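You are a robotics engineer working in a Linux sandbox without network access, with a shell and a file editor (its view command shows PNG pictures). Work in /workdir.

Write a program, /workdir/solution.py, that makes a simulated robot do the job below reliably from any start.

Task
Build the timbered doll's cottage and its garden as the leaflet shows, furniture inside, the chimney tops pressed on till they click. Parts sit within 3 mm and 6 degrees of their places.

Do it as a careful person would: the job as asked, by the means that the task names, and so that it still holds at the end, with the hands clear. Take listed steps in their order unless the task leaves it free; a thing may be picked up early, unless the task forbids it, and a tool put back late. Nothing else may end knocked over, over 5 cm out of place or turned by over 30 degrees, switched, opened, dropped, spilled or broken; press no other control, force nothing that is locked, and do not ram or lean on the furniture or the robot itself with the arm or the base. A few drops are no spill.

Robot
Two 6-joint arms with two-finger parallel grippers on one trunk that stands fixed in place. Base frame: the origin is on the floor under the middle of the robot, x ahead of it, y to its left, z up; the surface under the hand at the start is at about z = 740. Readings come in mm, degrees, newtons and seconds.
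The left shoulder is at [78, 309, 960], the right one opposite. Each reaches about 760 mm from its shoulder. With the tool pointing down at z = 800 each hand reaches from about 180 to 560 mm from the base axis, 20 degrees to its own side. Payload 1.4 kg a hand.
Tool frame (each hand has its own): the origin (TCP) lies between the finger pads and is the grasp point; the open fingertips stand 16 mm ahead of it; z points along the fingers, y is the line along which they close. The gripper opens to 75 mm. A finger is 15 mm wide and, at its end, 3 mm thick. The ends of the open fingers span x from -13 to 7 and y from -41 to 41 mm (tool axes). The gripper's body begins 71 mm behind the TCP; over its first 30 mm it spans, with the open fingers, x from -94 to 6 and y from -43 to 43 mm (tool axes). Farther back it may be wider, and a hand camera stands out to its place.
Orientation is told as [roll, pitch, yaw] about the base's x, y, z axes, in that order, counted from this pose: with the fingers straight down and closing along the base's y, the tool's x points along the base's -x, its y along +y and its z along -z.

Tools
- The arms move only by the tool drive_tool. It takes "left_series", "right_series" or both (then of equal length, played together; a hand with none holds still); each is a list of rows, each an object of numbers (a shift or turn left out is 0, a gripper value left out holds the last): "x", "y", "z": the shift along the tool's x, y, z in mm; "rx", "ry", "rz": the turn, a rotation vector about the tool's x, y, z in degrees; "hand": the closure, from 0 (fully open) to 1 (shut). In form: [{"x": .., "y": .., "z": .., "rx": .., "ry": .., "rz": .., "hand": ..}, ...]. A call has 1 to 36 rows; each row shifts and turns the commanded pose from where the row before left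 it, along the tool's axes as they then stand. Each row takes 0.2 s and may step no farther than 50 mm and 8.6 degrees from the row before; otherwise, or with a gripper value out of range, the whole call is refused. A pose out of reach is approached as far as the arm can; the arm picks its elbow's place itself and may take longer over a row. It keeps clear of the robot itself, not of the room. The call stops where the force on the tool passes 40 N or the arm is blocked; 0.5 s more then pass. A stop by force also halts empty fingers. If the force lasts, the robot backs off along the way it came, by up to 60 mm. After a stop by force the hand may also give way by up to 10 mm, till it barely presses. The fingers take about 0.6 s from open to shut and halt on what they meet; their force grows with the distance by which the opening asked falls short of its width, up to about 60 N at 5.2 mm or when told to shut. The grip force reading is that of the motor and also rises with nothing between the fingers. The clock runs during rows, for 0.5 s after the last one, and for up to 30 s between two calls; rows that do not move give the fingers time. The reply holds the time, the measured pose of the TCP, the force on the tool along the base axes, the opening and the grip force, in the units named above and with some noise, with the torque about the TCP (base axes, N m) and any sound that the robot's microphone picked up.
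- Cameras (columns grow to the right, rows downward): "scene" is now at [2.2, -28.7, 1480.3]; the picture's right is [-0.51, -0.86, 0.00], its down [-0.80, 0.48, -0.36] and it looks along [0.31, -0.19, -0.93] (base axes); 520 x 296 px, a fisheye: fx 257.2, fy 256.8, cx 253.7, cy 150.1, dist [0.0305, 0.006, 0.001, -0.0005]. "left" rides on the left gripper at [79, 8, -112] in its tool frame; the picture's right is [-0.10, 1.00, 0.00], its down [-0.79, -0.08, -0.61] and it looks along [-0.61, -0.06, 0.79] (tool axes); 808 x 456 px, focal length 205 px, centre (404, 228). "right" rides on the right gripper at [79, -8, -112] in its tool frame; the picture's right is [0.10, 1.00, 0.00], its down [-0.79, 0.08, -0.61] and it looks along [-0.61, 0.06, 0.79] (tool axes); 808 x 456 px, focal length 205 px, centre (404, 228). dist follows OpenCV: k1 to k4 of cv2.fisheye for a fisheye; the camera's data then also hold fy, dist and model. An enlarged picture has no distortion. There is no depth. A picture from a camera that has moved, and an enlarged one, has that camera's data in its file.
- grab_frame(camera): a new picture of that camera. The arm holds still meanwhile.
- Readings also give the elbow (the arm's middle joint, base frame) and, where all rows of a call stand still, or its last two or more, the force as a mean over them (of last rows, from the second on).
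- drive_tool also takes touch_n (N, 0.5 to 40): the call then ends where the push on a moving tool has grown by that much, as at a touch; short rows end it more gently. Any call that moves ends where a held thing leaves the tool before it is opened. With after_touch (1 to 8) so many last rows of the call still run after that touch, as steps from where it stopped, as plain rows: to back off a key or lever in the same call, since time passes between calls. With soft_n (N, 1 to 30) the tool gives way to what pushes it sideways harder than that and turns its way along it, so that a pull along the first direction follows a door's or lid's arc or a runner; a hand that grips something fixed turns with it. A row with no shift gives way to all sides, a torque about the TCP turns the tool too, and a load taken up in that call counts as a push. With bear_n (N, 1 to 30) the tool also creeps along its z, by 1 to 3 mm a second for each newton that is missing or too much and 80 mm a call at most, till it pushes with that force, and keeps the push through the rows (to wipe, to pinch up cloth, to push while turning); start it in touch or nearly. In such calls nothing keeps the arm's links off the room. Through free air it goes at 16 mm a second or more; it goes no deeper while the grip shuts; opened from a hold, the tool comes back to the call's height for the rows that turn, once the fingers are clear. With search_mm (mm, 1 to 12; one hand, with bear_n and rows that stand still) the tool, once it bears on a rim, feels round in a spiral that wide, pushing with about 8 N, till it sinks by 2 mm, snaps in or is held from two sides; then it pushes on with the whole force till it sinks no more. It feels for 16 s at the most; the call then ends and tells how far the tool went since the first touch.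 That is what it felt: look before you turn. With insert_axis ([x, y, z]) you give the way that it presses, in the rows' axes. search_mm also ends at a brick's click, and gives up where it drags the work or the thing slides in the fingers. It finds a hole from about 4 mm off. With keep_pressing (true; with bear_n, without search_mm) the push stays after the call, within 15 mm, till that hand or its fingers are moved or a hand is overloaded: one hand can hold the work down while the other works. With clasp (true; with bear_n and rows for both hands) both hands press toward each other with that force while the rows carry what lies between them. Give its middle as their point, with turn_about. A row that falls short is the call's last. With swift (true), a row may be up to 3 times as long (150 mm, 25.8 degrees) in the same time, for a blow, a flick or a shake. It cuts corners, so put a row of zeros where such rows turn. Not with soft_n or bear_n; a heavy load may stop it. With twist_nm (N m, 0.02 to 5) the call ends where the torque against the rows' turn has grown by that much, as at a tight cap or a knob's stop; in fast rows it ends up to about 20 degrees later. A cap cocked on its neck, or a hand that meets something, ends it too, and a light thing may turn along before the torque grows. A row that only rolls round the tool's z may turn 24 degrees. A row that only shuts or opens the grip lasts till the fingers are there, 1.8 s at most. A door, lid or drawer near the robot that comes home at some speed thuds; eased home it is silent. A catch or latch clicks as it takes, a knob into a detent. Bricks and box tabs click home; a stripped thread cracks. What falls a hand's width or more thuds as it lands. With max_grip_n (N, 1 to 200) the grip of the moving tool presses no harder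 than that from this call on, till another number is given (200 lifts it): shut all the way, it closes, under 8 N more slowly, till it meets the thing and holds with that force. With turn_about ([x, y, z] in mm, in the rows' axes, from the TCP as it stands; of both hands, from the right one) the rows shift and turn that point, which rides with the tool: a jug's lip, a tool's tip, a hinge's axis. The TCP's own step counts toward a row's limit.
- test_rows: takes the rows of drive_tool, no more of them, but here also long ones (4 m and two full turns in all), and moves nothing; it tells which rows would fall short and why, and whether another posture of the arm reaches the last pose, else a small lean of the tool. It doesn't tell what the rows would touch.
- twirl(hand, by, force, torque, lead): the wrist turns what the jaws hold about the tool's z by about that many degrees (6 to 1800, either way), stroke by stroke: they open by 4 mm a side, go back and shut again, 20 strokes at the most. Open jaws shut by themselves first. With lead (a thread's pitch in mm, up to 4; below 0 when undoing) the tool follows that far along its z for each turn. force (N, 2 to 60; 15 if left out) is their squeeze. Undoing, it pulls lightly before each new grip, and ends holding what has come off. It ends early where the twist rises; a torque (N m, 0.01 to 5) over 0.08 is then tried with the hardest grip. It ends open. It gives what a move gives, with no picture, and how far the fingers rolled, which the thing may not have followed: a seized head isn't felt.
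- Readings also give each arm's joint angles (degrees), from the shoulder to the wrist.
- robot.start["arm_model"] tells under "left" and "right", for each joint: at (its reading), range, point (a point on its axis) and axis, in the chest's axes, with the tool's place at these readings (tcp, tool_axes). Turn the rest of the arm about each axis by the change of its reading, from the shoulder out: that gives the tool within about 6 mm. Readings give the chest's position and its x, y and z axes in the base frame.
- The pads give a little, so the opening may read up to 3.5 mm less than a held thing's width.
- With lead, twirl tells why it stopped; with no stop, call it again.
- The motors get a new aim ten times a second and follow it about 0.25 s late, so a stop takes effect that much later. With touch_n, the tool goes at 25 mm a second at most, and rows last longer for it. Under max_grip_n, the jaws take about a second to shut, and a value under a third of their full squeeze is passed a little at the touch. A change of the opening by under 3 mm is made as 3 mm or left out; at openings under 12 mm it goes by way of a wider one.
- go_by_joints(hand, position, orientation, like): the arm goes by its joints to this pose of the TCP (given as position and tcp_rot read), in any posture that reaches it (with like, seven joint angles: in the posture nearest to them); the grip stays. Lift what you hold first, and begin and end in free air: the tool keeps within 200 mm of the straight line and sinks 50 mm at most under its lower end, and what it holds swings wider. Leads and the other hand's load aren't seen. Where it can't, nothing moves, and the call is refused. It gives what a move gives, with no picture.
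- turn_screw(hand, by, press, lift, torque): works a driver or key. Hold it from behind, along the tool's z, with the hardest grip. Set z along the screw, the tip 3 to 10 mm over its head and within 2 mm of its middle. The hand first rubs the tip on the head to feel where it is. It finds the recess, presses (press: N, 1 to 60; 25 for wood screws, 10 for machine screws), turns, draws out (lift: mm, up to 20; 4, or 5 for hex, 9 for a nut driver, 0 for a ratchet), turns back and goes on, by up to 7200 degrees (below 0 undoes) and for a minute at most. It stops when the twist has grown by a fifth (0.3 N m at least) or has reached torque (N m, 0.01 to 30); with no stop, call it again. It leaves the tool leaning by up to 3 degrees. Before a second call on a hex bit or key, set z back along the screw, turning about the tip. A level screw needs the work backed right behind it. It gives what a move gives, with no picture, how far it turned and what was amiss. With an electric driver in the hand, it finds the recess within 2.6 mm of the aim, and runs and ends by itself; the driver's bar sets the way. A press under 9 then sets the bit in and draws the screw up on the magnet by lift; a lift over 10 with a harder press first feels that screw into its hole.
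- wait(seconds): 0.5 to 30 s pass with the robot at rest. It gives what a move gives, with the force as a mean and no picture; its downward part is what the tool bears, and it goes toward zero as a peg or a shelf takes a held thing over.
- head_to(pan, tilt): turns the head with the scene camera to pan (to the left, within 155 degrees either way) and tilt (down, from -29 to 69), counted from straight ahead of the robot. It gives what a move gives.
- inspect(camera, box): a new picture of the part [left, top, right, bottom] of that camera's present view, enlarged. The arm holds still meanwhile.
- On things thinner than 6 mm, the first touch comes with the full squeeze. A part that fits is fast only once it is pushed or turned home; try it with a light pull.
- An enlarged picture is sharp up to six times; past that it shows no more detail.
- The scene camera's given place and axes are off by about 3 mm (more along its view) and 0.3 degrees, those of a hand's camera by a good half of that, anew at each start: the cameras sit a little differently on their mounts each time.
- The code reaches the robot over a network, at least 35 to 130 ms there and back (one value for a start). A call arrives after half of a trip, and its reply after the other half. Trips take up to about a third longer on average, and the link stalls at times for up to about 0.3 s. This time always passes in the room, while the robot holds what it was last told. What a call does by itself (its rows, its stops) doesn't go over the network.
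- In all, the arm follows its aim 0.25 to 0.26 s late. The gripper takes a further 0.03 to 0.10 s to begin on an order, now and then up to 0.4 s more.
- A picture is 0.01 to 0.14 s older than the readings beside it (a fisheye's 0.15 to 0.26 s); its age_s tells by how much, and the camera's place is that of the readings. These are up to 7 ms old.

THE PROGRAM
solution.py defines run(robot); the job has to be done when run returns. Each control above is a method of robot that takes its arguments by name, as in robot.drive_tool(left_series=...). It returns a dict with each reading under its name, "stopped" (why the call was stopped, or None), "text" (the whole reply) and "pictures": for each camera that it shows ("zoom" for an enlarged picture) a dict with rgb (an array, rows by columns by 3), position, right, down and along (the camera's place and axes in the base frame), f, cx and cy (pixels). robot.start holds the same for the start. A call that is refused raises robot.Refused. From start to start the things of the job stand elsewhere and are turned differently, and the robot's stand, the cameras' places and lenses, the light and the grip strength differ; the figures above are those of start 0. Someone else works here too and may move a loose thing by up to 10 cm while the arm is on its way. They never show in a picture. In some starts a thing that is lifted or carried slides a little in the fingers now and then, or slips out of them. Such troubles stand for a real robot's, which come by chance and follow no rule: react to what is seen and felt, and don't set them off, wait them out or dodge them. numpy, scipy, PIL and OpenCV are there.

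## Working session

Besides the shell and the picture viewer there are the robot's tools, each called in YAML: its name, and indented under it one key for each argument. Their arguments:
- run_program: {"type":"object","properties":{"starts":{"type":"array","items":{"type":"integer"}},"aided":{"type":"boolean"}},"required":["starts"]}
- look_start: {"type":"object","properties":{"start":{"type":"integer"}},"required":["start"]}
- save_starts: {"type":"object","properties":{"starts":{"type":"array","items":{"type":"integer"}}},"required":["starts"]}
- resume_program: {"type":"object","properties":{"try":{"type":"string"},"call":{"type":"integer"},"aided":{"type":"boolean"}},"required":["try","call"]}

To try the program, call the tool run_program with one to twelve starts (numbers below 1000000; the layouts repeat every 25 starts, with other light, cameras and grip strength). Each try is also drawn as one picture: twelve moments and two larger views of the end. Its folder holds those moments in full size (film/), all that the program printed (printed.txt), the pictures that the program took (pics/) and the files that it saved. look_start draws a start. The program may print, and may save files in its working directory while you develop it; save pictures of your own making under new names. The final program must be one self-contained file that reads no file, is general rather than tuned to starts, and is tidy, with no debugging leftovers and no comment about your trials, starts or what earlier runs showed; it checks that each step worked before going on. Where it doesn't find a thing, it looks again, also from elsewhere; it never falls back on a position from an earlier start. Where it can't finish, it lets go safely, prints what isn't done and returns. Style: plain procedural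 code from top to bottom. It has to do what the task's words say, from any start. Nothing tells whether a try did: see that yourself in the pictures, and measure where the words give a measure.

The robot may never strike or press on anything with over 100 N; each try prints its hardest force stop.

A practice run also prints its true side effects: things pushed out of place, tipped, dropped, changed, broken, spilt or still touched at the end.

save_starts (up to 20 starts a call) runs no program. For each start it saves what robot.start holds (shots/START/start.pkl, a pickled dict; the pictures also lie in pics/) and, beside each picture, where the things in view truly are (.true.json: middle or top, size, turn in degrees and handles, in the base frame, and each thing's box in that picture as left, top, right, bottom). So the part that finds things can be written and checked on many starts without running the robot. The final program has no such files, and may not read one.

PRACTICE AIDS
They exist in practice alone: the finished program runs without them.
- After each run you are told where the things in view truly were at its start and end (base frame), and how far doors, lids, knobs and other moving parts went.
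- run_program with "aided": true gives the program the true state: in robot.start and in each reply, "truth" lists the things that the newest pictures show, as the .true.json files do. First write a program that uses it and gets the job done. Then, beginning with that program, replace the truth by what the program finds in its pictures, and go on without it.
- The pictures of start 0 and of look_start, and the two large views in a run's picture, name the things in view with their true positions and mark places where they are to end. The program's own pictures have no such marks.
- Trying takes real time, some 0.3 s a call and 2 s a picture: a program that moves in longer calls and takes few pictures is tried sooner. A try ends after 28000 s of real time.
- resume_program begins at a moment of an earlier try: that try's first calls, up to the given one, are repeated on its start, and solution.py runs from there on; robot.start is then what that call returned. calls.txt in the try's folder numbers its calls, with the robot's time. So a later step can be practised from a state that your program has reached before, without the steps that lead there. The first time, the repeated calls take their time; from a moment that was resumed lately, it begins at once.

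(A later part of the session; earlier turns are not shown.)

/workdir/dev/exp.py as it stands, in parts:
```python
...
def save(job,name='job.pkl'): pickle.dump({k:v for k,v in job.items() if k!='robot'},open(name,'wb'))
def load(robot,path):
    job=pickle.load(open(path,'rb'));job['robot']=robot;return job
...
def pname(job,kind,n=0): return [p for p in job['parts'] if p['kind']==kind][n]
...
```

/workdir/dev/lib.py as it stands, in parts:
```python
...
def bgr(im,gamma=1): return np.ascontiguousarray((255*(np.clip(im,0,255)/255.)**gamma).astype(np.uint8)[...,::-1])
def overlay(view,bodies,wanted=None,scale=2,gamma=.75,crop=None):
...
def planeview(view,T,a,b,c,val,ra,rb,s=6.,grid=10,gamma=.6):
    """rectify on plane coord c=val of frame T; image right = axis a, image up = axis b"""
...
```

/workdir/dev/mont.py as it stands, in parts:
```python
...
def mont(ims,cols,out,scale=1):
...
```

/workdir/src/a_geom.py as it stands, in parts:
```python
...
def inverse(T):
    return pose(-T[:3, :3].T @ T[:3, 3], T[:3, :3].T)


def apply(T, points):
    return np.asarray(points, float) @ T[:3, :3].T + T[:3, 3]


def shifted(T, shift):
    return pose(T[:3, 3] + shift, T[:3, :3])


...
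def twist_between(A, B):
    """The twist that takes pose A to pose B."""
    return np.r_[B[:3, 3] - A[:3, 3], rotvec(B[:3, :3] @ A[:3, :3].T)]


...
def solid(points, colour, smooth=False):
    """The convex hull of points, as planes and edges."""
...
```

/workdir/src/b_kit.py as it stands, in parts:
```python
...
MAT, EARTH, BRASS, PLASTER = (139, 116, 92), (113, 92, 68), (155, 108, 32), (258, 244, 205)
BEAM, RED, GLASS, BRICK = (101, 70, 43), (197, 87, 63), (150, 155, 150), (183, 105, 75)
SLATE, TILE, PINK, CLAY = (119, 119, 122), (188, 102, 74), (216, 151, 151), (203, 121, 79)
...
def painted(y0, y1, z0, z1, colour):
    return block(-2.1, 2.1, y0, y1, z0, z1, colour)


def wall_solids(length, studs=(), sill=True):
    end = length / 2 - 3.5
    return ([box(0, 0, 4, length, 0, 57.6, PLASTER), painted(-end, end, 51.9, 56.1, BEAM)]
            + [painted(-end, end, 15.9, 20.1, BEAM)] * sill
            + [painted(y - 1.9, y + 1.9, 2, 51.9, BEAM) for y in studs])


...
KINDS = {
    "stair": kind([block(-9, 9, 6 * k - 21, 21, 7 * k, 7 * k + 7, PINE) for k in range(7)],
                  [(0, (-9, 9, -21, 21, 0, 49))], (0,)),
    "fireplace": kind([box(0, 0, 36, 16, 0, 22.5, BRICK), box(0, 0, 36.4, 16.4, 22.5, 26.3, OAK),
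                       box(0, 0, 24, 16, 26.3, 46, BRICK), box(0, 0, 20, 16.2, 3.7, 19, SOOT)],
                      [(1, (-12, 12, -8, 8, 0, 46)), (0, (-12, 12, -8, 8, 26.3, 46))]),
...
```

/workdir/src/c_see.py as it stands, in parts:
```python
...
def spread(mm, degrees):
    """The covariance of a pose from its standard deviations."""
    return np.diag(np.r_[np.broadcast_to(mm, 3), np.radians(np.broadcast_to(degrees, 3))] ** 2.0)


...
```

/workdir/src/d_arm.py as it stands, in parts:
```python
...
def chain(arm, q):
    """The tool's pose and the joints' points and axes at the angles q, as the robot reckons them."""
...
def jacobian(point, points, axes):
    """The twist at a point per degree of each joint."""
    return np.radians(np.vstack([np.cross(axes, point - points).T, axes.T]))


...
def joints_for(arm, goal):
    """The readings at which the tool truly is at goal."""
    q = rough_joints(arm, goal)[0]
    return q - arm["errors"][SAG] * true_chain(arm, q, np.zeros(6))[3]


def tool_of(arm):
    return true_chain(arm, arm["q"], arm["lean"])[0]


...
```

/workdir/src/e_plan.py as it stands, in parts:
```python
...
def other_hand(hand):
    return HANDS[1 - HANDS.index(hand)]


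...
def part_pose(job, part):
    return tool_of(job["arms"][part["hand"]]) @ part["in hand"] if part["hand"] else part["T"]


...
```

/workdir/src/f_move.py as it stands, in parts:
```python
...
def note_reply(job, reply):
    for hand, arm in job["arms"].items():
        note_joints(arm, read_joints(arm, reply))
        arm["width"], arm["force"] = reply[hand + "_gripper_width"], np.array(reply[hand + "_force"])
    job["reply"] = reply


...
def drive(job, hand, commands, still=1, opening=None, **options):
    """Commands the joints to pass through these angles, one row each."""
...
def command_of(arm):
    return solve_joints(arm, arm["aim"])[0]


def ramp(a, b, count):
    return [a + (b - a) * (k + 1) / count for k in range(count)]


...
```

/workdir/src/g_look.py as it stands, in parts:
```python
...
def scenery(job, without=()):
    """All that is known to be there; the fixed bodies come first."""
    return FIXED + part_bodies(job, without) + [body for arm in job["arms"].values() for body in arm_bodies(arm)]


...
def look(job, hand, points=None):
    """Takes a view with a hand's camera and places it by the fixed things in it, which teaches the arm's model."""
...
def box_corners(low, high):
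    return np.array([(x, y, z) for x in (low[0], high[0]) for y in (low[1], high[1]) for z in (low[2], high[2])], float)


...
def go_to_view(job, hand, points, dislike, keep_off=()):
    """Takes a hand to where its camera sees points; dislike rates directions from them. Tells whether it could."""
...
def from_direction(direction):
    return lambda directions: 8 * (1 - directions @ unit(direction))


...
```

```bash
cd /workdir; head -24 runs/013_start5/printed.txt; cat > dev/t.py <<'EOF'
from exp import *
job=load(None,'runs/013_start5/job.pkl');V=pickle.load(open('runs/013_start5/V.pkl','rb'))
B=scenery(job)
mont([bgr(V[0]['image'],.8),bgr(V[2]['image'],.8)]+[overlay(v,B,scale=1) for v in V[3:]],2,'v/a.png')
print([v.get('found') for v in V])
EOF
python3 dev/t.py
```

```text
left [[ 0.   -1.    0.    0.  ]
 [-0.87 -0.    0.5  -5.  ]
 [-0.5  -0.   -0.87 59.06]
 [ 0.    0.    0.    1.  ]] [[  0.     1.    -0.   -70.4 ]
 [  0.87  -0.    -0.5  325.  ]
 [ -0.5    0.    -0.87  59.06]
 [  0.     0.     0.     1.  ]] [[  0.     1.    -0.   -40.  ]
 [  0.87  -0.    -0.5  -40.  ]
 [ -0.5    0.    -0.87  72.66]
 [  0.     0.     0.     1.  ]]
hover t=103.4 d [1.59 3.79 3.77] [ 0.7  -0.38  0.67] lag [ 0.18  0.6   0.33 -0.34 -0.67 -0.39] F [-1.1 -0.4  1.9] w 20.2 g 0.2 
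0.6943699731903485
app t=106.5 d [-1.44  0.08 -1.62] [-0.14  0.57  0.02] lag [ 0.24  0.39  0.74 -0.77  0.62  0.44] F [0.2 0.4 1.6] w 20.2 g 0.1 
app t=109.3 d [-0.78  0.25 -0.11] [-0.12 -0.32  0.23] lag [ 0.46  0.81  0.15 -0.15  0.76  0.27] F [1.1 0.5 1.1] w 20.2 g 0.0 
app t=112.2 d [-0.41  0.32 -0.15] [-0.08 -0.04 -0.08] lag [ 0.47  0.63  0.29 -0.45  0.81  0.58] F [-0.2  0.6  1.2] w 20.2 g 0.2 
app t=115.0 d [0.58 0.45 0.7 ] [-0.02 -0.09  0.05] lag [ 0.43  0.65  0.46 -0.56  0.76  0.5 ] F [1.  0.8 0.8] w 20.2 g 0.0 
app t=117.8 d [-0.31  0.76  0.71] [0.11 0.03 0.21] lag [ 0.42  0.81  0.38 -0.61  0.58  0.3 ] F [1.5 0.2 1.9] w 20.2 g 0.0 
app t=120.6 d [ 0.38  0.41 -0.44] [-0.01  0.09 -0.16] lag [ 0.5   0.45  0.6  -0.77  0.71  0.7 ] F [-0.1  0.2  1.3] w 20.2 g 0.0 
bias [ 0.16 -0.21 -0.11 -0.16  0.29  0.2 ]
down t=124.5 d [-0.42  0.6   0.74] [0.11 0.13 0.21] lag [ 0.36  0.72  0.58 -0.86  0.52  0.33] F [-0.1 -0.2  1.4] w 20.2 g 0.1 
shut t=125.8 d [-0.37  0.4   0.25] [0.09 0.06 0.23] lag [ 0.34  0.73  0.47 -0.67  0.52  0.27] F [0.7 0.3 2.3] w 2.9 g 51.7 
clock: 125.8
left_position: [374.0, 243.1, 807.8]
left_tcp_rot: [-0.2, -31.7, -89.2]
[0.6943699731903485, 0.7303370786516854, 0.7440476190476191, 0.8661527680448493, 0.6837416481069042, None]
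```

View /workdir/v/a.png

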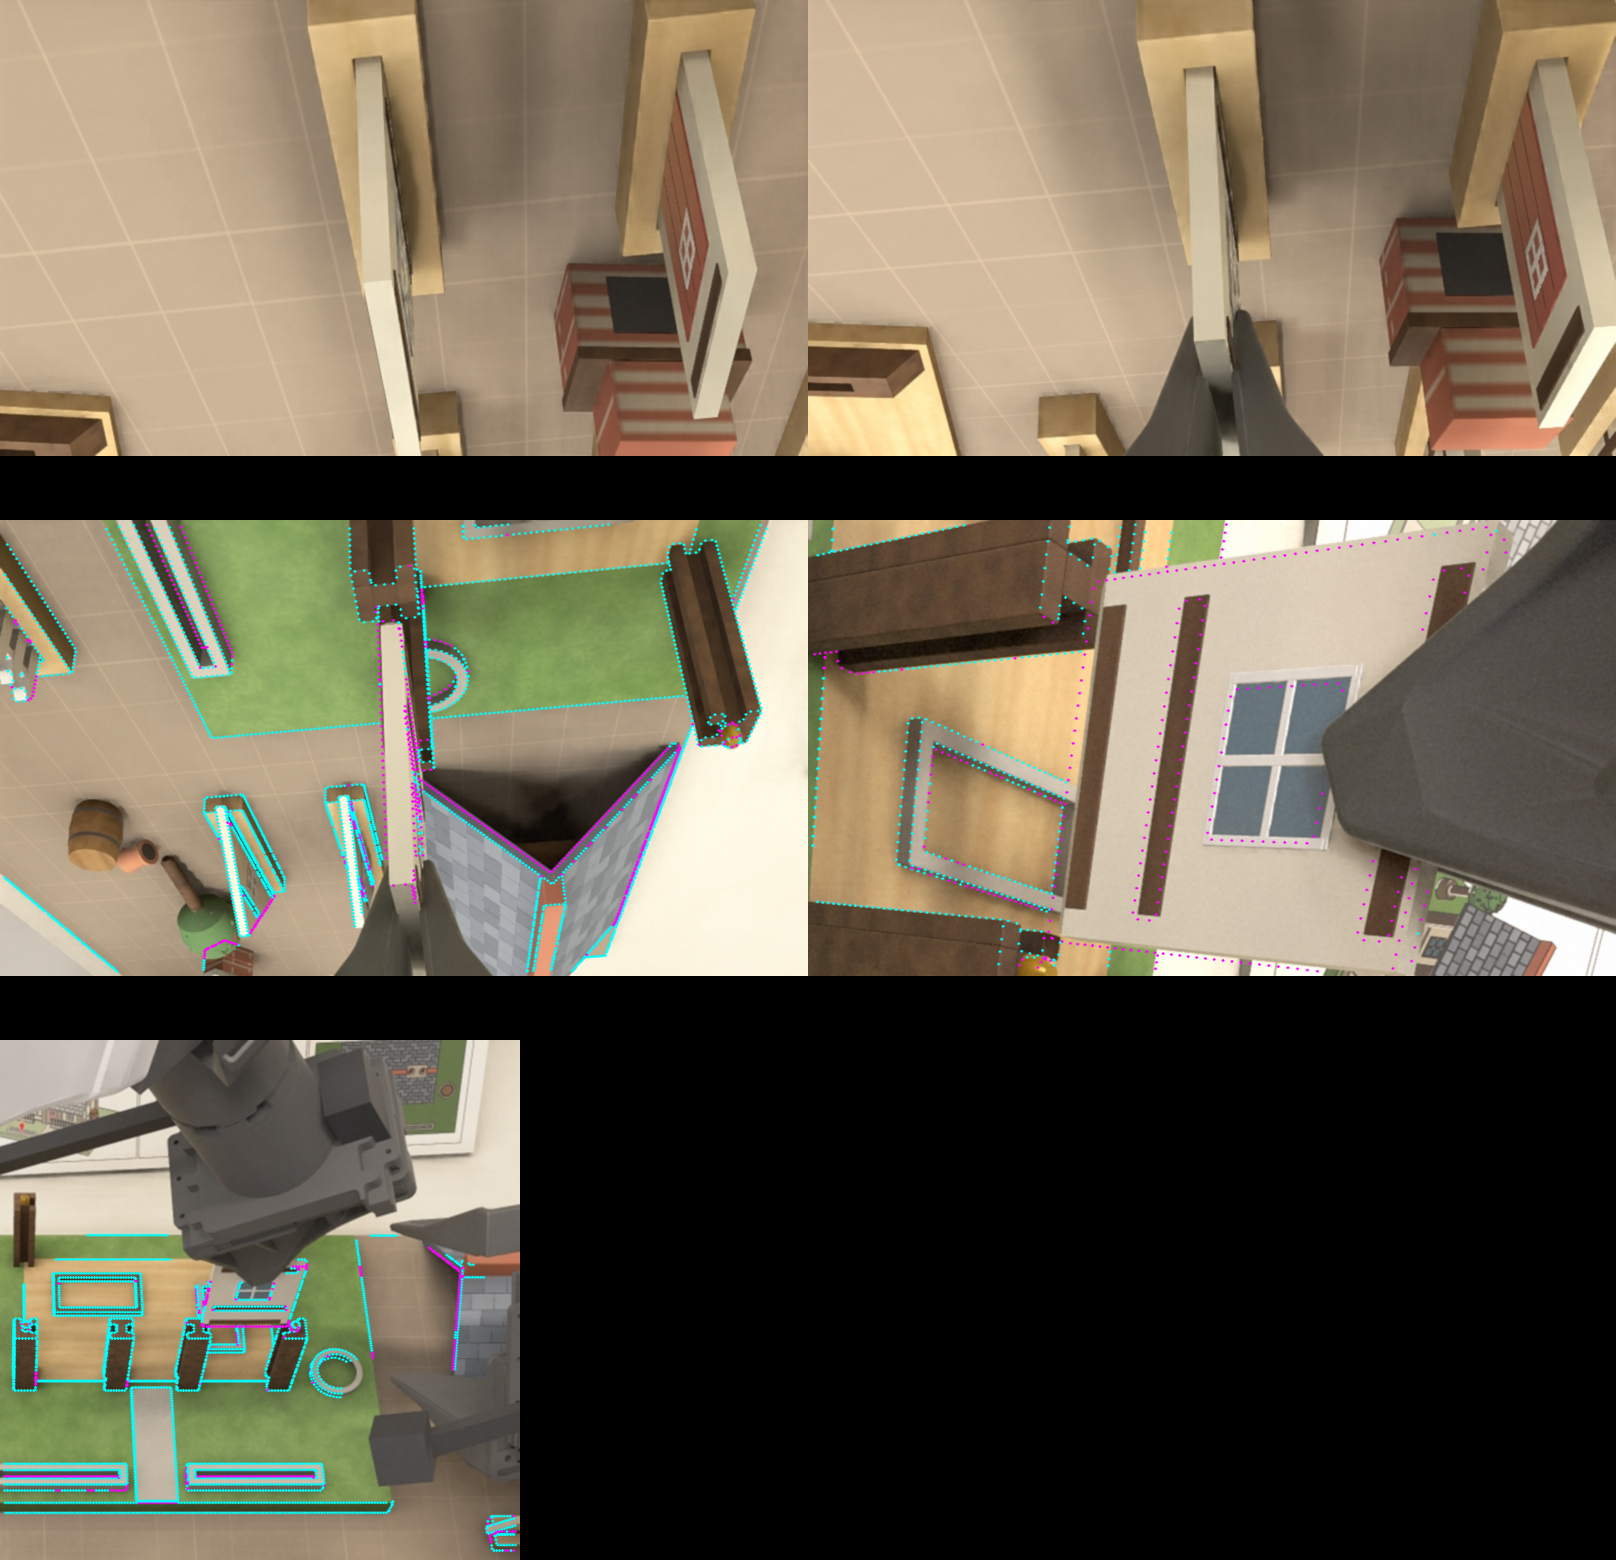

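```bash
cd /workdir; cat > dev/t.py <<'EOF'
from exp import *
job=load(None,'runs/013_start5/job.pkl');V=pickle.load(open('runs/013_start5/V.pkl','rb'))
p=pname(job,'window');B=scenery(job,[p]);T0=part_pose(job,p);B.append((KINDS['window']['shape'],T0));i=len(B)-1
for vs in ([3],[4],[3,4]):
    T,C,f=fit([V[k] for k in vs],B,[i],T0,spread(2,1.5),reaches=(14,8,5,3,2))
    d=twist_between(T0,T);print(vs,f,d[:3],np.degrees(d[3:]),np.sqrt(np.diag(C))[:3],np.degrees(np.sqrt(np.diag(C))[3:]))
print(T,inverse(tool_of(job['arms']['left']))@T,p['in hand'])
B[i]=(B[i][0],T)
mont([overlay(v,B,scale=1) for v in V[3:5]]+[planeview(V[4],T,1,2,0,-2,(-26,26),(-4,60),s=7,grid=5)],2,'v/a.png')
EOF
python3 dev/t.py
```

```text
[3] 0.6686046511627907 [ 0.65 -0.71  0.33] [-0.67 -0.01  0.65] [0.11 1.25 1.35] [1.11 0.16 0.18]
[4] 0.7268722466960352 [-0.12  0.45  0.86] [-0.03 -0.18  0.29] [0.14 0.07 0.14] [0.1  0.17 0.19]
[3, 4] 0.5851851851851851 [0.47 0.78 0.21] [-0.01  0.29  0.47] [0.05 0.05 0.05] [0.09 0.1  0.12]
[[ -1.     0.01   0.01 -39.34]
 [ -0.01  -1.    -0.   -42.45]
 [  0.01  -0.     1.    77.06]
 [  0.     0.     0.     1.  ]] [[-0.01 -0.87 -0.5  25.46]
 [-1.    0.    0.    0.89]
 [-0.    0.5  -0.87 53.54]
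 [ 0.    0.    0.    1.  ]] [[ 0.   -0.87 -0.5  24.89]
 [-1.   -0.   -0.    0.41]
 [-0.    0.5  -0.87 54.11]
 [ 0.    0.    0.    1.  ]]
```

View /workdir/v/a.png

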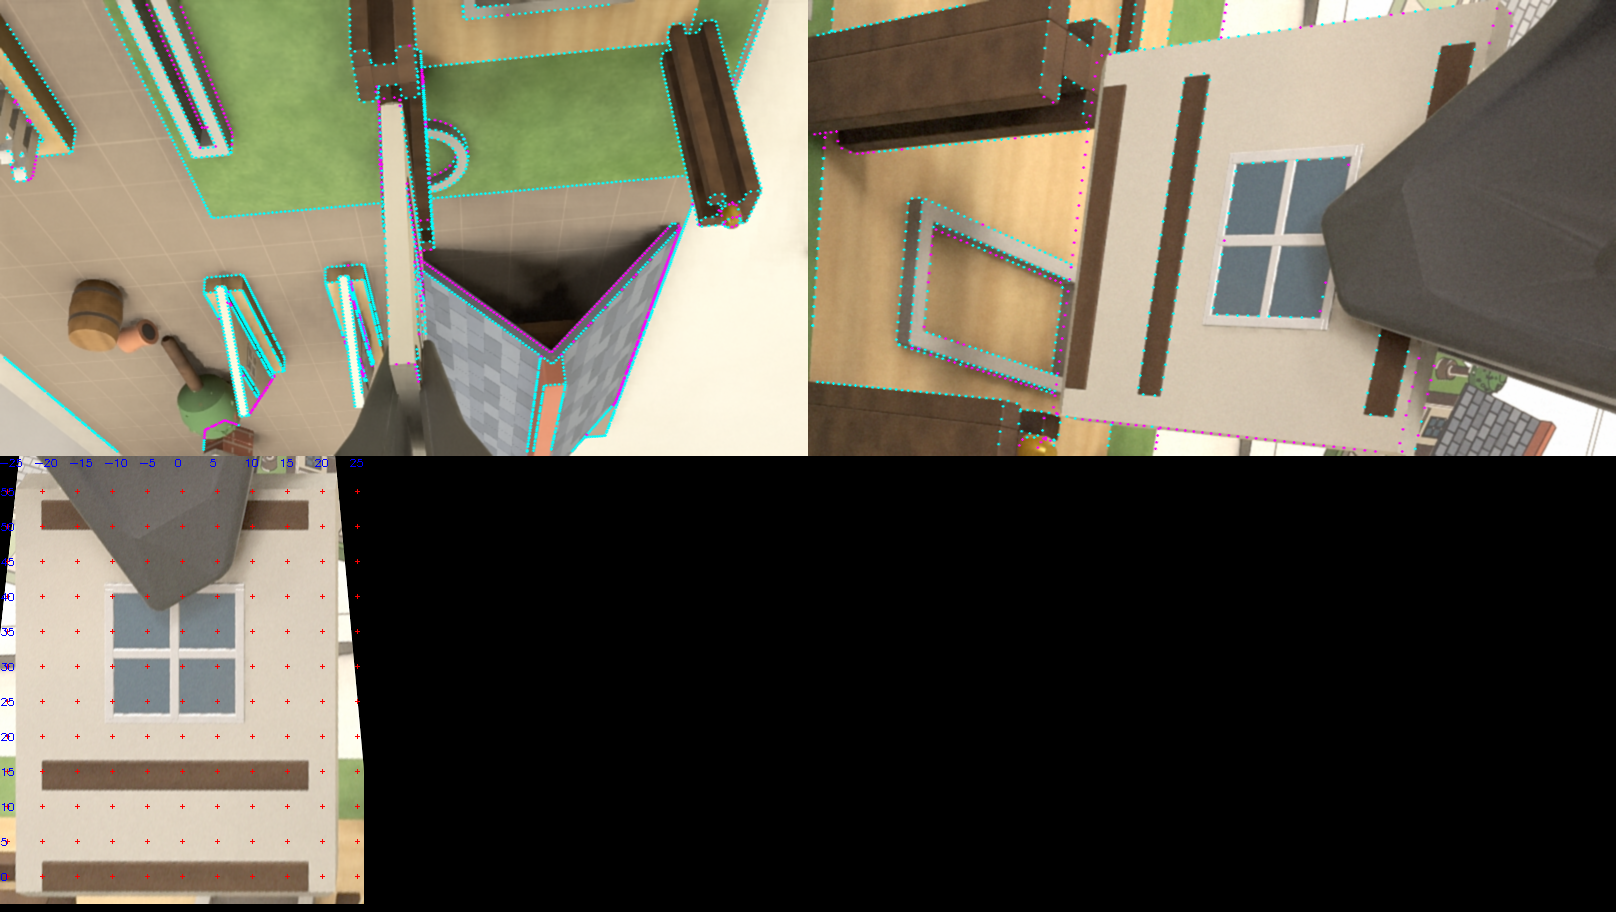

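```bash
cd /workdir; cat >> dev/t.py <<'EOF'
mont([planeview(V[4],T,1,2,0,2,(-26,26),(-4,60),s=14,grid=5,gamma=.9)],1,'v/a.png')
EOF
python3 dev/t.py >/dev/null; tail -8 runs/013_start5/calls.txt; cat dev/fitmodel.py; sed -n 1,45p dev/pmodel.py
```

```text
75 143.3 s drive_tool
76 146.1 s drive_tool
77 148.9 s drive_tool
78 151.8 s drive_tool
79 151.9 s inspect
80 158.5 s drive_tool
81 158.6 s inspect
82 159.0 s inspect
"""joint fit of model parameters, body poses and camera poses (development only)"""
import sys; sys.path.insert(0,'/workdir/dev')
from lib import *
def fit_model(build,P,free,views,schedule=(8,5,3,2,2),fixed=(),cam_sigma=(20,.1),verbose=True,psig=2.):
    """build(P)-> list of (shape,T); views are moved in place"""
    for reach in schedule:
        B=build(P);dB=[]
        for k in free:
            Q=dict(P);Q[k]+=.002;dB.append(build(Q))
        nv=len(views);n=6*nv+len(free);data=[]
        for i,v in enumerate(views):
            extra=v.get('extra',[])
            e=visible_edges(v,B+extra,range(len(B)),pitch=3,most=2500)
            pts=edge_points(e,B);px=project(v,pts)[0]
            off,q=edge_matches(v,e,px,reach);g=edge_gradient(v,pts,e['normal'])
            J=np.zeros((len(pts),6+len(free)));J[:,:3]=-g;J[:,3:6]=-np.cross(pts-v['T'][:3,3],g)
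            for j,Bj in enumerate(dB):
                for b in range(len(B)):
                    if Bj[b][0] is B[b][0] and np.array_equal(Bj[b][1],B[b][1]): continue
                    m=e['body']==b
                    if not m.any(): continue
                    at=Bj[b][0]['at']
                    from scipy.spatial import cKDTree
                    if 'tree' not in Bj[b][0]: Bj[b][0]['tree']=cKDTree(np.c_[at,np.abs(Bj[b][0]['along'])])
                    dd,ii=Bj[b][0]['tree'].query(np.c_[e['at'][m],np.abs(B[b][0]['along'][e['number'][m]])])
                    d=apply(Bj[b][1],at[ii])-pts[m];d[dd>.02]=0
                    J[m,6+j]=(d*g[m]).sum(1)/.002
            data.append((J,off,q,np.r_[6*i+np.arange(6),6*nv+np.arange(len(free))]))
        x=np.zeros(n)
        for sig in np.geomspace(reach*.8,max(.7,reach*.25),6):
            H=np.diag(np.r_[np.tile([cam_sigma[0]**-2]*3+[cam_sigma[1]**-2]*3,nv),[psig**-2]*len(free)]);b=-H@x
            for i in fixed: H[6*i:6*i+6,6*i:6*i+6]+=np.eye(6)*1e12
            rs=[]
            for J,off,q,idx in data:
                r,w=pick_matches(off,q,J@x[idx],sig);H[np.ix_(idx,idx)]+=J.T@(J*w[:,None]);b[idx]+=J.T@(w*r);rs.append((w>.1).mean())
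            x+=np.linalg.solve(H,b)
        for i,v in enumerate(views): v['T']=nudged(v['T'],x[6*i:6*i+6])
        for j,k in enumerate(free): P[k]+=x[6*nv+j]
    sd=np.sqrt(np.diag(np.linalg.inv(H)))[6*nv:]
    if verbose:
        print('inliers',np.round(rs,2));print(', '.join(f'{k}={P[k]:.2f}'+(f'(+-{s:.2f})' if s>.15 else '') for k,s in zip(free,sd)))
    return P
from fitmodel import *
GRASS=(98,124,56);PINE=(211,166,102);STONE=(176,163,140);OAK=(88,61,42);MAT=(137,114,90);EARTH=(113,89,67);BRASS=(150,105,25);PLASTER=(225,210,180);DARK=(35,30,25)
P0=dict(bx=-28,bl=170,bw=250,bh=12,fx=80,fy=140,pw=22,px0=-112,px1=-44,post=12,gw=5,gd=3.5,ph=58,hx=40,hy=70,dy=20,pegr=2,pegh=4,
 sx=15,sy=28,sdx=20,sdy=44,sw=3,sh=3,ox=0,oy=-41,odx=38,ody=18,rx=-36,ry=-103,ri=11,ro=14,rh=4,tx=-28,ty=106,tri=3.5,tro=8.5,th=12,nx=-100,ny=52,ndx=5,ndy=63,nw=4,nh=8)
_c={}
def cached(f):
    def g(P,*a):
        class D(dict):
            def __getitem__(s,k): used.add(k);return dict.__getitem__(s,k)
        keys=_c.get((f.__name__,a))
        if keys is not None:
            key=(f.__name__,a,tuple(P[k] for k in keys))
            if key in _c: return _c[key]
        used=set();r=shape(f(D(P),*a),3.);keys=sorted(used);_c[(f.__name__,a)]=keys
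        if len(_c)>300:
            for k in [k for k in _c if len(k)==3][:100]: del _c[k]
        _c[(f.__name__,a,tuple(P[k] for k in keys))]=r;return r
    return g
@cached
def m_lawn(P):
    b=P['bh']
    return [box(P['bx'],0,P['bl'],P['bw'],0,b,GRASS),box(0,0,P['fx'],P['fy'],b,b+.2,PINE),block(P['px0'],P['px1'],-P['pw']/2,P['pw']/2,b,b+.2,STONE)]
@cached
def m_posts(P):
    b=P['bh'];out=[];h=P['post']/2;g=P['gw']/2;c=h-P['gd'];top=b+P['ph']
    for sx in(-1,1):
        for sy in(-1,1):
            x,y=sx*P['hx'],sy*P['hy']
            def bl(a0,a1,b0,b1): return block(x+sx*a0,x+sx*a1,y+sy*b0,y+sy*b1,b,top,OAK)
            out+=[bl(-c,h,-c,h),bl(-h,-c,g,h),bl(g,h,-h,-c),bl(-h,-g,-h,-g),disc(x,y,P['pegr'],top,top+P['pegh'],BRASS,12)]
    for sy in(-1,1):
        x,y=-P['hx'],sy*P['dy']
        out+=[block(x-h,x-g,y-h,y+h,b,top,OAK),block(x+g,x+h,y-h,y+h,b,top,OAK),block(x-g,x+g,y-c,y+c,b,top,OAK)]
    return out
@cached
def m_frames(P):
    b=P['bh']
    out=frame(P['sx'],P['sy'],P['sdx'],P['sdy'],P['sw'],b,b+P['sh'],OAK)+frame(P['ox'],P['oy'],P['odx'],P['ody'],P['sw'],b,b+P['sh'],STONE)
    for s in(-1,1): out+=frame(P['nx'],s*P['ny'],P['ndx'],P['ndy'],P['nw'],b,b+P['nh'],STONE)
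    return out
@cached
def m_rings(P):
    b=P['bh']
    return ring(P['rx'],P['ry'],P['ri'],P['ro'],b,b+P['rh'],STONE)+ring(P['tx'],P['ty'],P['tri'],P['tro'],b,b+P['th'],EARTH)
@cached
```

View /workdir/v/a.png

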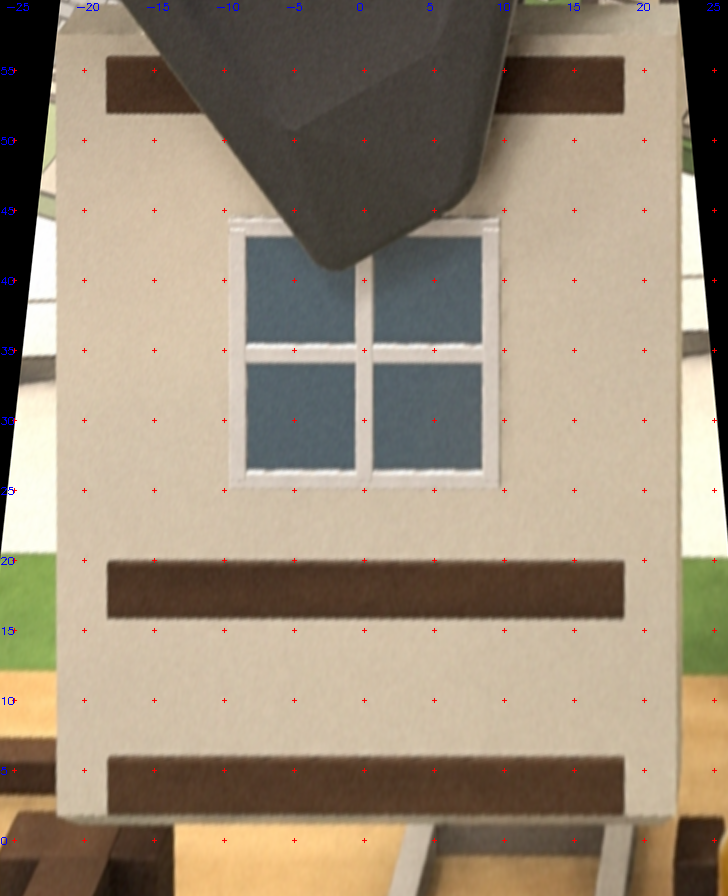

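```bash
cd /workdir; python3 - <<'EOF'
import re
s=open('src/b_kit.py').read()
s=s.replace('''    return ([box(0, 0, 4, length, 0, 57.6, PLASTER), painted(-end, end, 51.9, 56.1, BEAM)]
            + [painted(-end, end, 15.9, 20.1, BEAM)] * sill
            + [painted(y - 1.9, y + 1.9, 2, 51.9, BEAM) for y in studs])''','''    return ([box(0, 0, 4, length, 2, 57.6, PLASTER), foot(4, length, 1, 2, PLASTER), painted(-end, end, 52, 56, BEAM)]
            + [painted(-end, end, z, z + 4, BEAM) for z in (2, 16) if sill]
            + [painted(y - 1.9, y + 1.9, 6, 52, BEAM) for y in studs])''')
s=s.replace('''def wall_solids(''','''def foot(dx, dy, inset, height, colour):
    """The bevelled lower end of a part."""
    return solid([(a * (dx / 2 - less), b * (dy / 2 - less), z) for a in (-1, 1) for b in (-1, 1)
                  for less, z in ((inset, 0), (0, height))], colour)


def wall_solids(''')
s=s.replace("GLASS, BRICK = (101, 70, 43), (197, 87, 63), (150, 155, 150)","GLASS, BRICK = (101, 70, 43), (197, 87, 63), (110, 130, 140)")
open('src/b_kit.py','w').write(s)
EOF
cat >> dev/exp.py <<'EOF'
def approach(job,h,goal,rise=20,rows=5,bias=np.zeros(6),**kw):
    a=job['arms'][h]
    qs=[joints_for(a,shifted(goal,Z*rise*(1-k/rows))) for k in range(rows+1)]
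    s=np.sign(qs[-1]-qs[0]);s[[0,4,5]]=1
    back=np.zeros(6);back[[0,4,5]]=-1.0
    cmds=ramp(command_of(a),qs[0]+back-s*FRICTION+bias,3)+[qs[0]+back*.5+bias]+[q+s*FRICTION+bias+back*max(0,.5-k/4) for k,q in enumerate(qs)]
    drive(job,h,cmds,**kw)
    return qs[-1]-a['q']
def measure(job,p,views,cov=spread(2,1.5)):
    B=scenery(job,[p]);T0=part_pose(job,p);B.append((KINDS[p['kind']]['shape'],T0))
    T,C,f=fit(views,B,[len(B)-1],T0,cov,reaches=(14,8,5,3,2))
    if p['hand']: p['in hand']=inverse(tool_of(job['arms'][p['hand']]))@T
    else: p['T']=T
    return T,f
EOF
cat > solution.py <<'EOF'
import sys; sys.path.insert(0,'/workdir/dev')
from exp import *
def run(robot):
    job=load(robot,'/workdir/runs/013_start5/job.pkl');V=pickle.load(open('/workdir/runs/013_start5/V.pkl','rb'))
    p=pname(job,'window',0);h=p['hand'];a=job['arms'][h];o2=other_hand(h)
    print(measure(job,p,V[3:5]))
    G=p['option']['place'];bias=a['bias']
    def st(tag,ref):
        T=part_pose(job,p);d=twist_between(ref,T)
        print(tag,'d',d[:3],np.degrees(d[3:]),'lag',command_of(a)-a['q'],'F',a['force'],job['reply']['stopped'] or '')
    E=shifted(G,58*Z)
    def peck(off):
        nonlocal bias
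        for i in range(5):
            Th=shifted(E,np.r_[off,6])@inverse(p['in hand'])
            e=approach(job,h,Th,bias=bias);bias=bias+e*.4
            if np.linalg.norm((tool_of(a)-Th)[:2,3])<.6: break
        st(f'hover {off} {i}',E)
        q0=a['q'].copy();c0=command_of(a);T0=tool_of(a)
        qs=[joints_for(a,shifted(Th,-Z*k*3))-joints_for(a,Th) for k in range(1,6)]
        s=np.sign(qs[-1]);lag=c0-q0
        drive(job,h,[c0+d for d in qs]);st('   down',E)
    for off in [(0,0),(1,0),(-1,0),(0,1),(0,-1),(2,0),(-2,0),(0,2),(0,-2),(3,0),(-3,0)]:
        peck(off)
        c0=command_of(a);T0=tool_of(a)
        drive(job,h,[c0+joints_for(a,shifted(T0,Z*k*6))-joints_for(a,T0) for k in range(1,6)])
    pts=apply(part_pose(job,p),KINDS['window']['shape']['points']);pts=np.r_[pts,pts-[0,0,25]]
    V=[look(job,h,pts),look(job,o2,pts)]
    T0=part_pose(job,p);T,f=measure(job,p,V);print(f,twist_between(T0,T))
    low=apply(T,box_corners((-2,-22,-2),(2,22,6)))
    go_to_view(job,o2,low,from_direction((-1,-.6,.0)));V.append(look(job,o2,low))
    pickle.dump(V,open('V.pkl','wb'));a['bias']=bias;save(job)
EOF
```

```text
(no output)
```

resume_program:
  try: "013_start5"
  call: 82

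```text
start 5: the program ran to its end; ended at 328 s after 70 calls; force stops 0; side effects: cottage window a is still touched; picture: runs/014_start5/film.png
truly, at the start (base frame, mm): long wall panel middle [478.0, 152.0, 778.0], turned -90.0 degrees; red door panel middle [426.0, 240.0, 778.0], turned -90.0 degrees; side wall panel middle [374.0, 120.0, 778.0], turned -90.0 degrees; window panel middle [374.0, 240.0, 778.0], turned -90.0 degrees; side wall panel middle [426.0, 120.0, 778.0], turned -90.0 degrees; window panel middle [322.0, 102.0, 778.0], turned -90.0 degrees; brick fireplace middle [425.0, 192.0, 772.0], turned -99.0 degrees; stair flight middle [463.0, 276.0, 773.0], turned -37.0 degrees; loft floor middle [233.0, 110.0, 763.0], turned 76.0 degrees; gable panel middle [318.0, -295.0, 774.0], turned -90.0 degrees; gable panel middle [370.0, -295.0, 774.0], turned -90.0 degrees; attic cot middle [387.0, -447.0, 757.0], turned 106.0 degrees; slate roof middle [450.0, -330.0, 788.0], turned -90.0 degrees; chimney stack middle [271.0, -416.0, 764.0], turned -54.0 degrees; picket fence middle [288.0, -25.0, 763.0], turned -90.0 degrees; picket fence middle [288.0, -135.0, 763.0], turned -90.0 degrees
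truly, at the end (base frame, mm): long wall panel middle [478.0, 152.0, 778.0], turned -90.0 degrees; red door panel middle [426.0, 240.0, 778.0], turned -90.0 degrees; side wall panel middle [374.0, 120.0, 778.0], turned -90.0 degrees; window panel middle [401.0, -127.0, 872.0], turned -90.0 degrees; side wall panel middle [426.0, 120.0, 778.0], turned -90.0 degrees; window panel middle [322.0, 102.0, 778.0], turned -90.0 degrees; brick fireplace middle [425.0, 192.0, 772.0], turned -99.0 degrees; stair flight middle [463.0, 276.0, 773.0], turned -37.0 degrees; loft floor middle [233.0, 110.0, 763.0], turned 76.0 degrees; gable panel middle [318.0, -295.0, 774.0], turned -90.0 degrees; gable panel middle [370.0, -295.0, 774.0], turned -90.0 degrees; attic cot middle [387.0, -447.0, 757.0], turned 106.0 degrees; slate roof middle [450.0, -330.0, 788.0], turned -90.0 degrees; chimney stack middle [271.0, -416.0, 764.0], turned -54.0 degrees; picket fence middle [288.0, -25.0, 763.0], turned -90.0 degrees; picket fence middle [288.0, -135.0, 763.0], turned -90.0 degrees
0.46] F [ 3.4 -2.9  1.2] 
   down d [ 0.54  0.28 -6.41] [-0.11  0.02  0.05] lag [ 0.39 -0.45  0.84 -1.09  0.56  0.39] F [ 2.9 -2.8  0.6] 
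hover (1, 0) 0 d [1.01 0.68 5.21] [0.09 0.12 0.11] lag [ 0.37 -0.67  0.58 -0.81  0.51  0.35] F [ 3.4 -3.   0.3] 
   down d [ 1.18  0.72 -7.6 ] [0.03 0.04 0.18] lag [ 0.34 -0.48  0.7  -1.    0.43  0.26] F [ 2.5 -3.1  1.1] 
hover (-1, 0) 2 d [-1.09  0.01  5.78] [-0.07  0.18  0.06] lag [ 0.42 -0.92  0.77 -0.86  0.67  0.39] F [ 2.8 -2.5  0.8] 
   down d [-0.38 -0.01 -7.13] [-0.2  -0.1   0.09] lag [ 0.42 -0.57  0.6  -0.7   0.48  0.41] F [ 2.2 -2.5  0.6] 
hover (0, 1) 4 d [ 0.3  -0.24  6.93] [-0.06 -0.01  0.04] lag [ 0.41 -1.01  1.25 -1.07  0.42  0.28] F [ 3.3 -2.8  0.2] 
   down d [-0.32  0.78 -1.32] [-0.15 -0.17  0.05] lag [ 0.37 -0.17  1.33 -1.65  0.33  0.29] F [ 4.  -3.8  1.5] 
hover (0, -1) 0 d [ 0.33 -0.5   7.52] [ 0.05 -0.12 -0.06] lag [ 0.29 -0.75  1.07 -1.08  0.29  0.48] F [ 4.9 -4.8  0.9] 
   down d [ 0.48  0.4  -6.79] [ 0.13 -0.11  0.01] lag [ 0.34 -0.65  1.06 -1.24  0.21  0.48] F [ 3.  -3.5  1.2] 
hover (2, 0) 4 d [ 1.43 -1.22  5.97] [ 0.03 -0.01 -0.18] lag [ 0.33 -1.21  2.11 -1.79  0.4   0.56] F [ 3.3 -2.7  0.5] 
   down d [ 0.94 -0.35 -1.03] [-0.09 -0.13 -0.18] lag [ 0.36 -0.45  2.54 -2.79  0.4   0.58] F [ 5.  -5.4  5.6] 
hover (-2, 0) 4 d [-1.92 -0.03  5.08] [-0.11  0.19 -0.05] lag [ 0.34 -1.39  1.54 -1.32  0.65  0.5 ] F [ 4.5 -2.7  0.6] 
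   down d [-1.79 -0.48 -0.61] [-0.47 -0.13 -0.09] lag [ 0.33 -0.55  2.12 -2.1   0.67  0.51] F [ 4.1 -2.1  3.9] 
hover (0, 2) 4 d [-0.81  1.76  3.73] [ 0.12  0.05 -0.13] lag [ 0.14 -1.64  2.11 -1.61  0.34  0.44] F [ 3.7 -3.1 -0.2] 
   down d [-0.72  1.74 -0.81] [-0.25 -0.25 -0.01] lag [ 0.16 -0.65  2.58 -2.54  0.33  0.28] F [ 4.  -3.1  3.9] 
hover (0, -2) 4 d [ 0.3  -1.44  4.87] [ 0.02  0.07 -0.16] lag [ 0.27 -1.82  2.26 -1.65  0.5   0.73] F [ 4.  -3.8  0.8] 
   down d [ 0.32 -0.99 -2.2 ] [-0.22 -0.23 -0.05] lag [ 0.27 -0.92  2.35 -2.19  0.36  0.61] F [ 4.4 -2.5  3. ] 
hover (3, 0) 3 d [ 2.63 -0.03  3.57] [ 0.21 -0.01  0.01] lag [ 0.2  -2.04  2.38 -1.57  0.18  0.41] F [ 4.6 -4.   2.3] 
   down d [ 3.09 -0.35 -0.66] [-0.23 -0.42  0.06] lag [ 0.21 -1.03  2.93 -2.38  0.16  0.35] F [ 3.9 -3.5  4.5] 
hover (-3, 0) 4 d [-2.69  0.38  5.08] [-0.07  0.06 -0.01] lag [ 0.3  -1.87  2.02 -1.3   0.56  0.63] F [ 3.4 -2.6 -0.1] 
   down d [-2.27 -0.35 -0.58] [-0.49 -0.3   0.04] lag [ 0.22 -1.04  2.51 -2.04  0.55  0.54] F [ 3.4 -4.   5.3] 
0.630188679245283 [-1.08 -0.39  0.19  0.   -0.01 -0.01]
```

```bash
cd /workdir; head -8 runs/014_start5/printed.txt; cat > dev/t.py <<'EOF'
from exp import *
job=load(None,'runs/014_start5/job.pkl');V=pickle.load(open('runs/014_start5/V.pkl','rb'))
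a=job['arms']['left'];print(a['q'],command_of(a));d=twist_between(chain(a,a['q'])[0],a['aim']);print(d[:3],np.degrees(d[3:]))
print(job['reply']['text'])
B=scenery(job)
mont([overlay(v,B,scale=1) for v in V]+[bgr(V[2]['image'],.8)],2,'v/a.png')
print(V[2]['T'])
EOF
python3 dev/t.py
```

```text
(array([[ -1.  ,   0.01,   0.01, -39.22],
       [ -0.01,  -1.  ,  -0.  , -42.41],
       [  0.01,  -0.  ,   1.  ,  76.86],
       [  0.  ,   0.  ,   0.  ,   1.  ]]), 0.6175908221797323)
hover (0, 0) 4 d [ 0.71 -0.04  6.97] [-0.11  0.03 -0.01] lag [ 0.45 -0.62  0.72 -0.95  0.59  0.46] F [ 3.4 -2.9  1.2] 
   down d [ 0.54  0.28 -6.41] [-0.11  0.02  0.05] lag [ 0.39 -0.45  0.84 -1.09  0.56  0.39] F [ 2.9 -2.8  0.6] 
hover (1, 0) 0 d [1.01 0.68 5.21] [0.09 0.12 0.11] lag [ 0.37 -0.67  0.58 -0.81  0.51  0.35] F [ 3.4 -3.   0.3] 
   down d [ 1.18  0.72 -7.6 ] [0.03 0.04 0.18] lag [ 0.34 -0.48  0.7  -1.    0.43  0.26] F [ 2.5 -3.1  1.1] 
[ 47.54  49.31  53.38  52.48  67.91 -38.02] [ 47.75  48.27  54.18  52.36  68.45 -37.51]
[-1.84  0.91  4.84] [ 0.06 -0.34  0.45]
clock: 327.8
left_position: [397.5, -124.4, 906.0]
left_tcp_rot: [-0.7, -32.7, -90.3]
left_force: [-1.9, 2.4, -1.2]
left_moment: [-0.04, -0.02, -0.07]
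left_gripper_width: 2.9
left_grasp_force: 51.8
left_joint angles: [47.5, 49.3, 0.0, 53.4, 52.5, 67.9, -38.0]
left_elbow: [209.1, 137.9, 1132.0]
right_position: [336.0, -187.8, 900.4]
right_tcp_rot: [55.7, -11.6, -27.8]
right_force: [-1.5, 0.4, -1.1]
right_moment: [0.0, -0.02, -0.05]
right_gripper_width: 74.9
right_grasp_force: 0.1
right_joint angles: [-5.1, -5.0, 0.0, 149.1, -1.6, 44.1, 33.0]
right_elbow: [57.1, -300.0, 1223.2]
right joints allow a turn about the tool's z of: [80.0, -160.0]
chest position: [0.2, -0.1, 960.2]
chest axes: [[1.0, 0.0, 0.0], [0.0, 1.0, 0.0], [0.0, 0.0, 1.0]]
head pan, tilt: [0.0, 59.9]
[[   0.09    0.41    0.91 -227.27]
 [   0.62   -0.73    0.27 -148.98]
 [   0.78    0.54   -0.32  190.89]
 [   0.      0.      0.      1.  ]]
```

View /workdir/v/a.png

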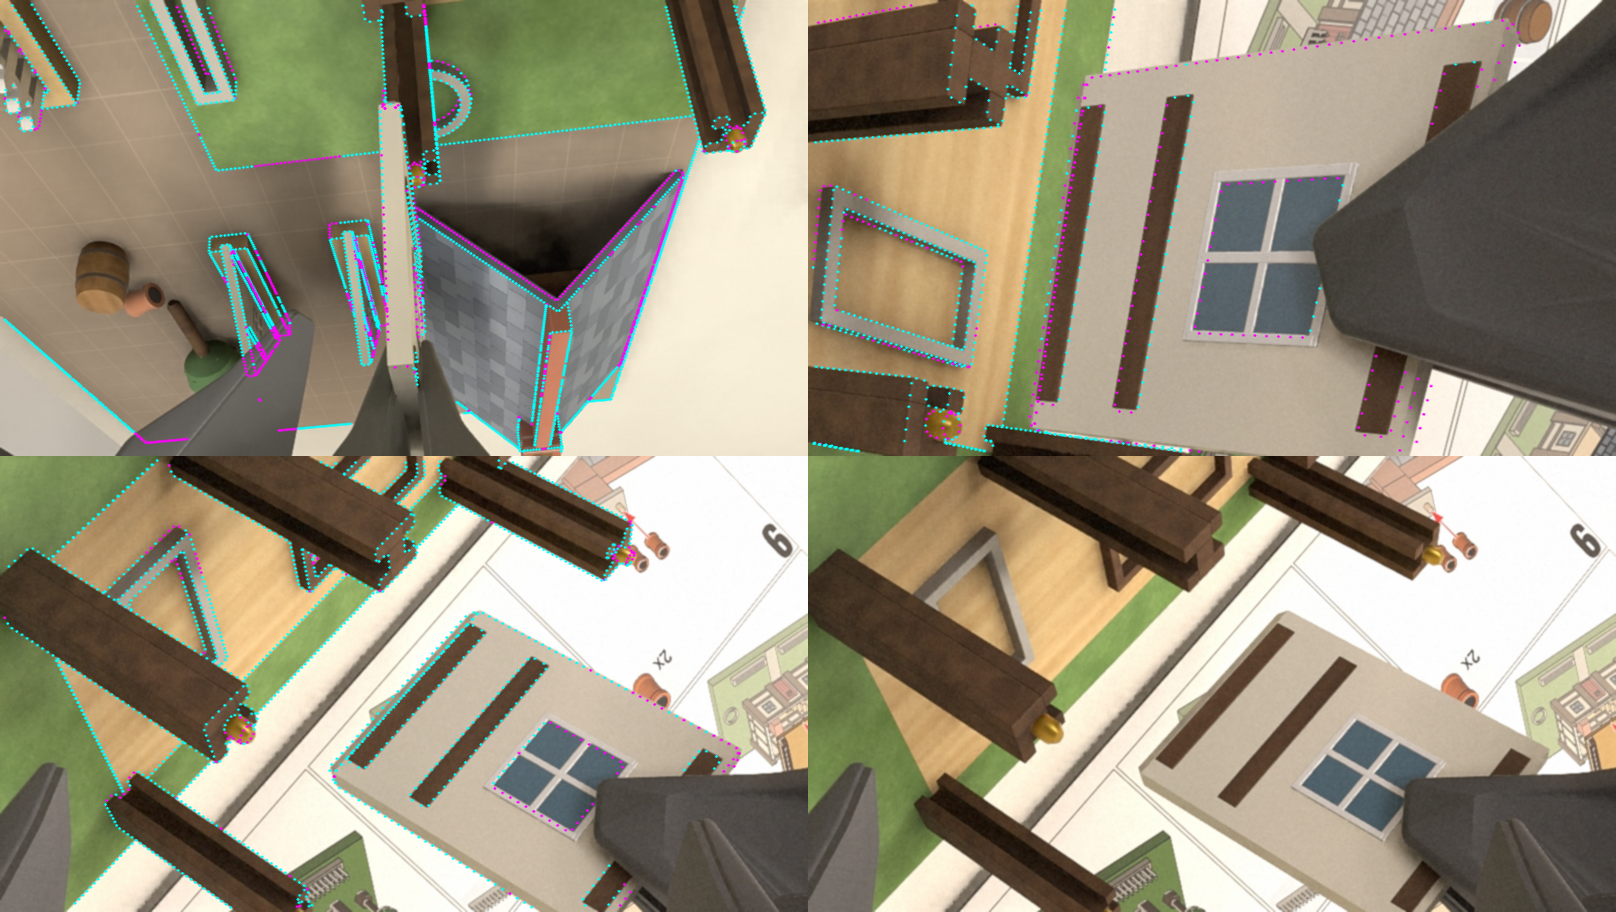

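```bash
cd /workdir; cat > solution.py <<'EOF'
import sys; sys.path.insert(0,'/workdir/dev')
from exp import *
def run(robot):
    job=load(robot,'/workdir/runs/013_start5/job.pkl')
    p=pname(job,'window',0);h=p['hand'];a=job['arms'][h];o2=other_hand(h)
    E=shifted(p['option']['place'],58*Z);Th=shifted(E,10*Z)@inverse(p['in hand'])
    def st(tag):
        r=job['reply'];T,P,A=chain(a,a['q']);J=jacobian(T[:3,3],P,A)*180/np.pi
        F=np.array(r.get(h+'_mean force',r[h+'_force']));tau=J.T@np.r_[F/1000,r[h+'_moment']]
        print(tag,'q',a['q'],'lag',command_of(a)-a['q'],'tau',tau)
    print(robot.test_rows(left_series=[{'z':5.}])['text'])
    for i in range(4):
        approach(job,h,Th);st('app')
        note_reply(job,robot.wait(seconds=2));st('   ')
    for i in range(3):
        c0=command_of(a);drive(job,h,ramp(c0,c0+[0,-1,2,-1,0,0],3),still=2);st('j3+')
    for i in range(6):
        c0=command_of(a);drive(job,h,ramp(c0,c0-[0,-1,2,-1,0,0],3),still=2);st('j3-')
    note_reply(job,robot.wait(seconds=2));st('   ')
    for i in range(5):
        c0=command_of(a);drive(job,h,ramp(c0,c0+[0,-.8,0,0,0,0],3),still=2);st('j2-')
    for i in range(5):
        c0=command_of(a);drive(job,h,ramp(c0,c0+[0,.8,0,0,0,0],3),still=2);st('j2+')
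EOF
```

```text
(no output)
```

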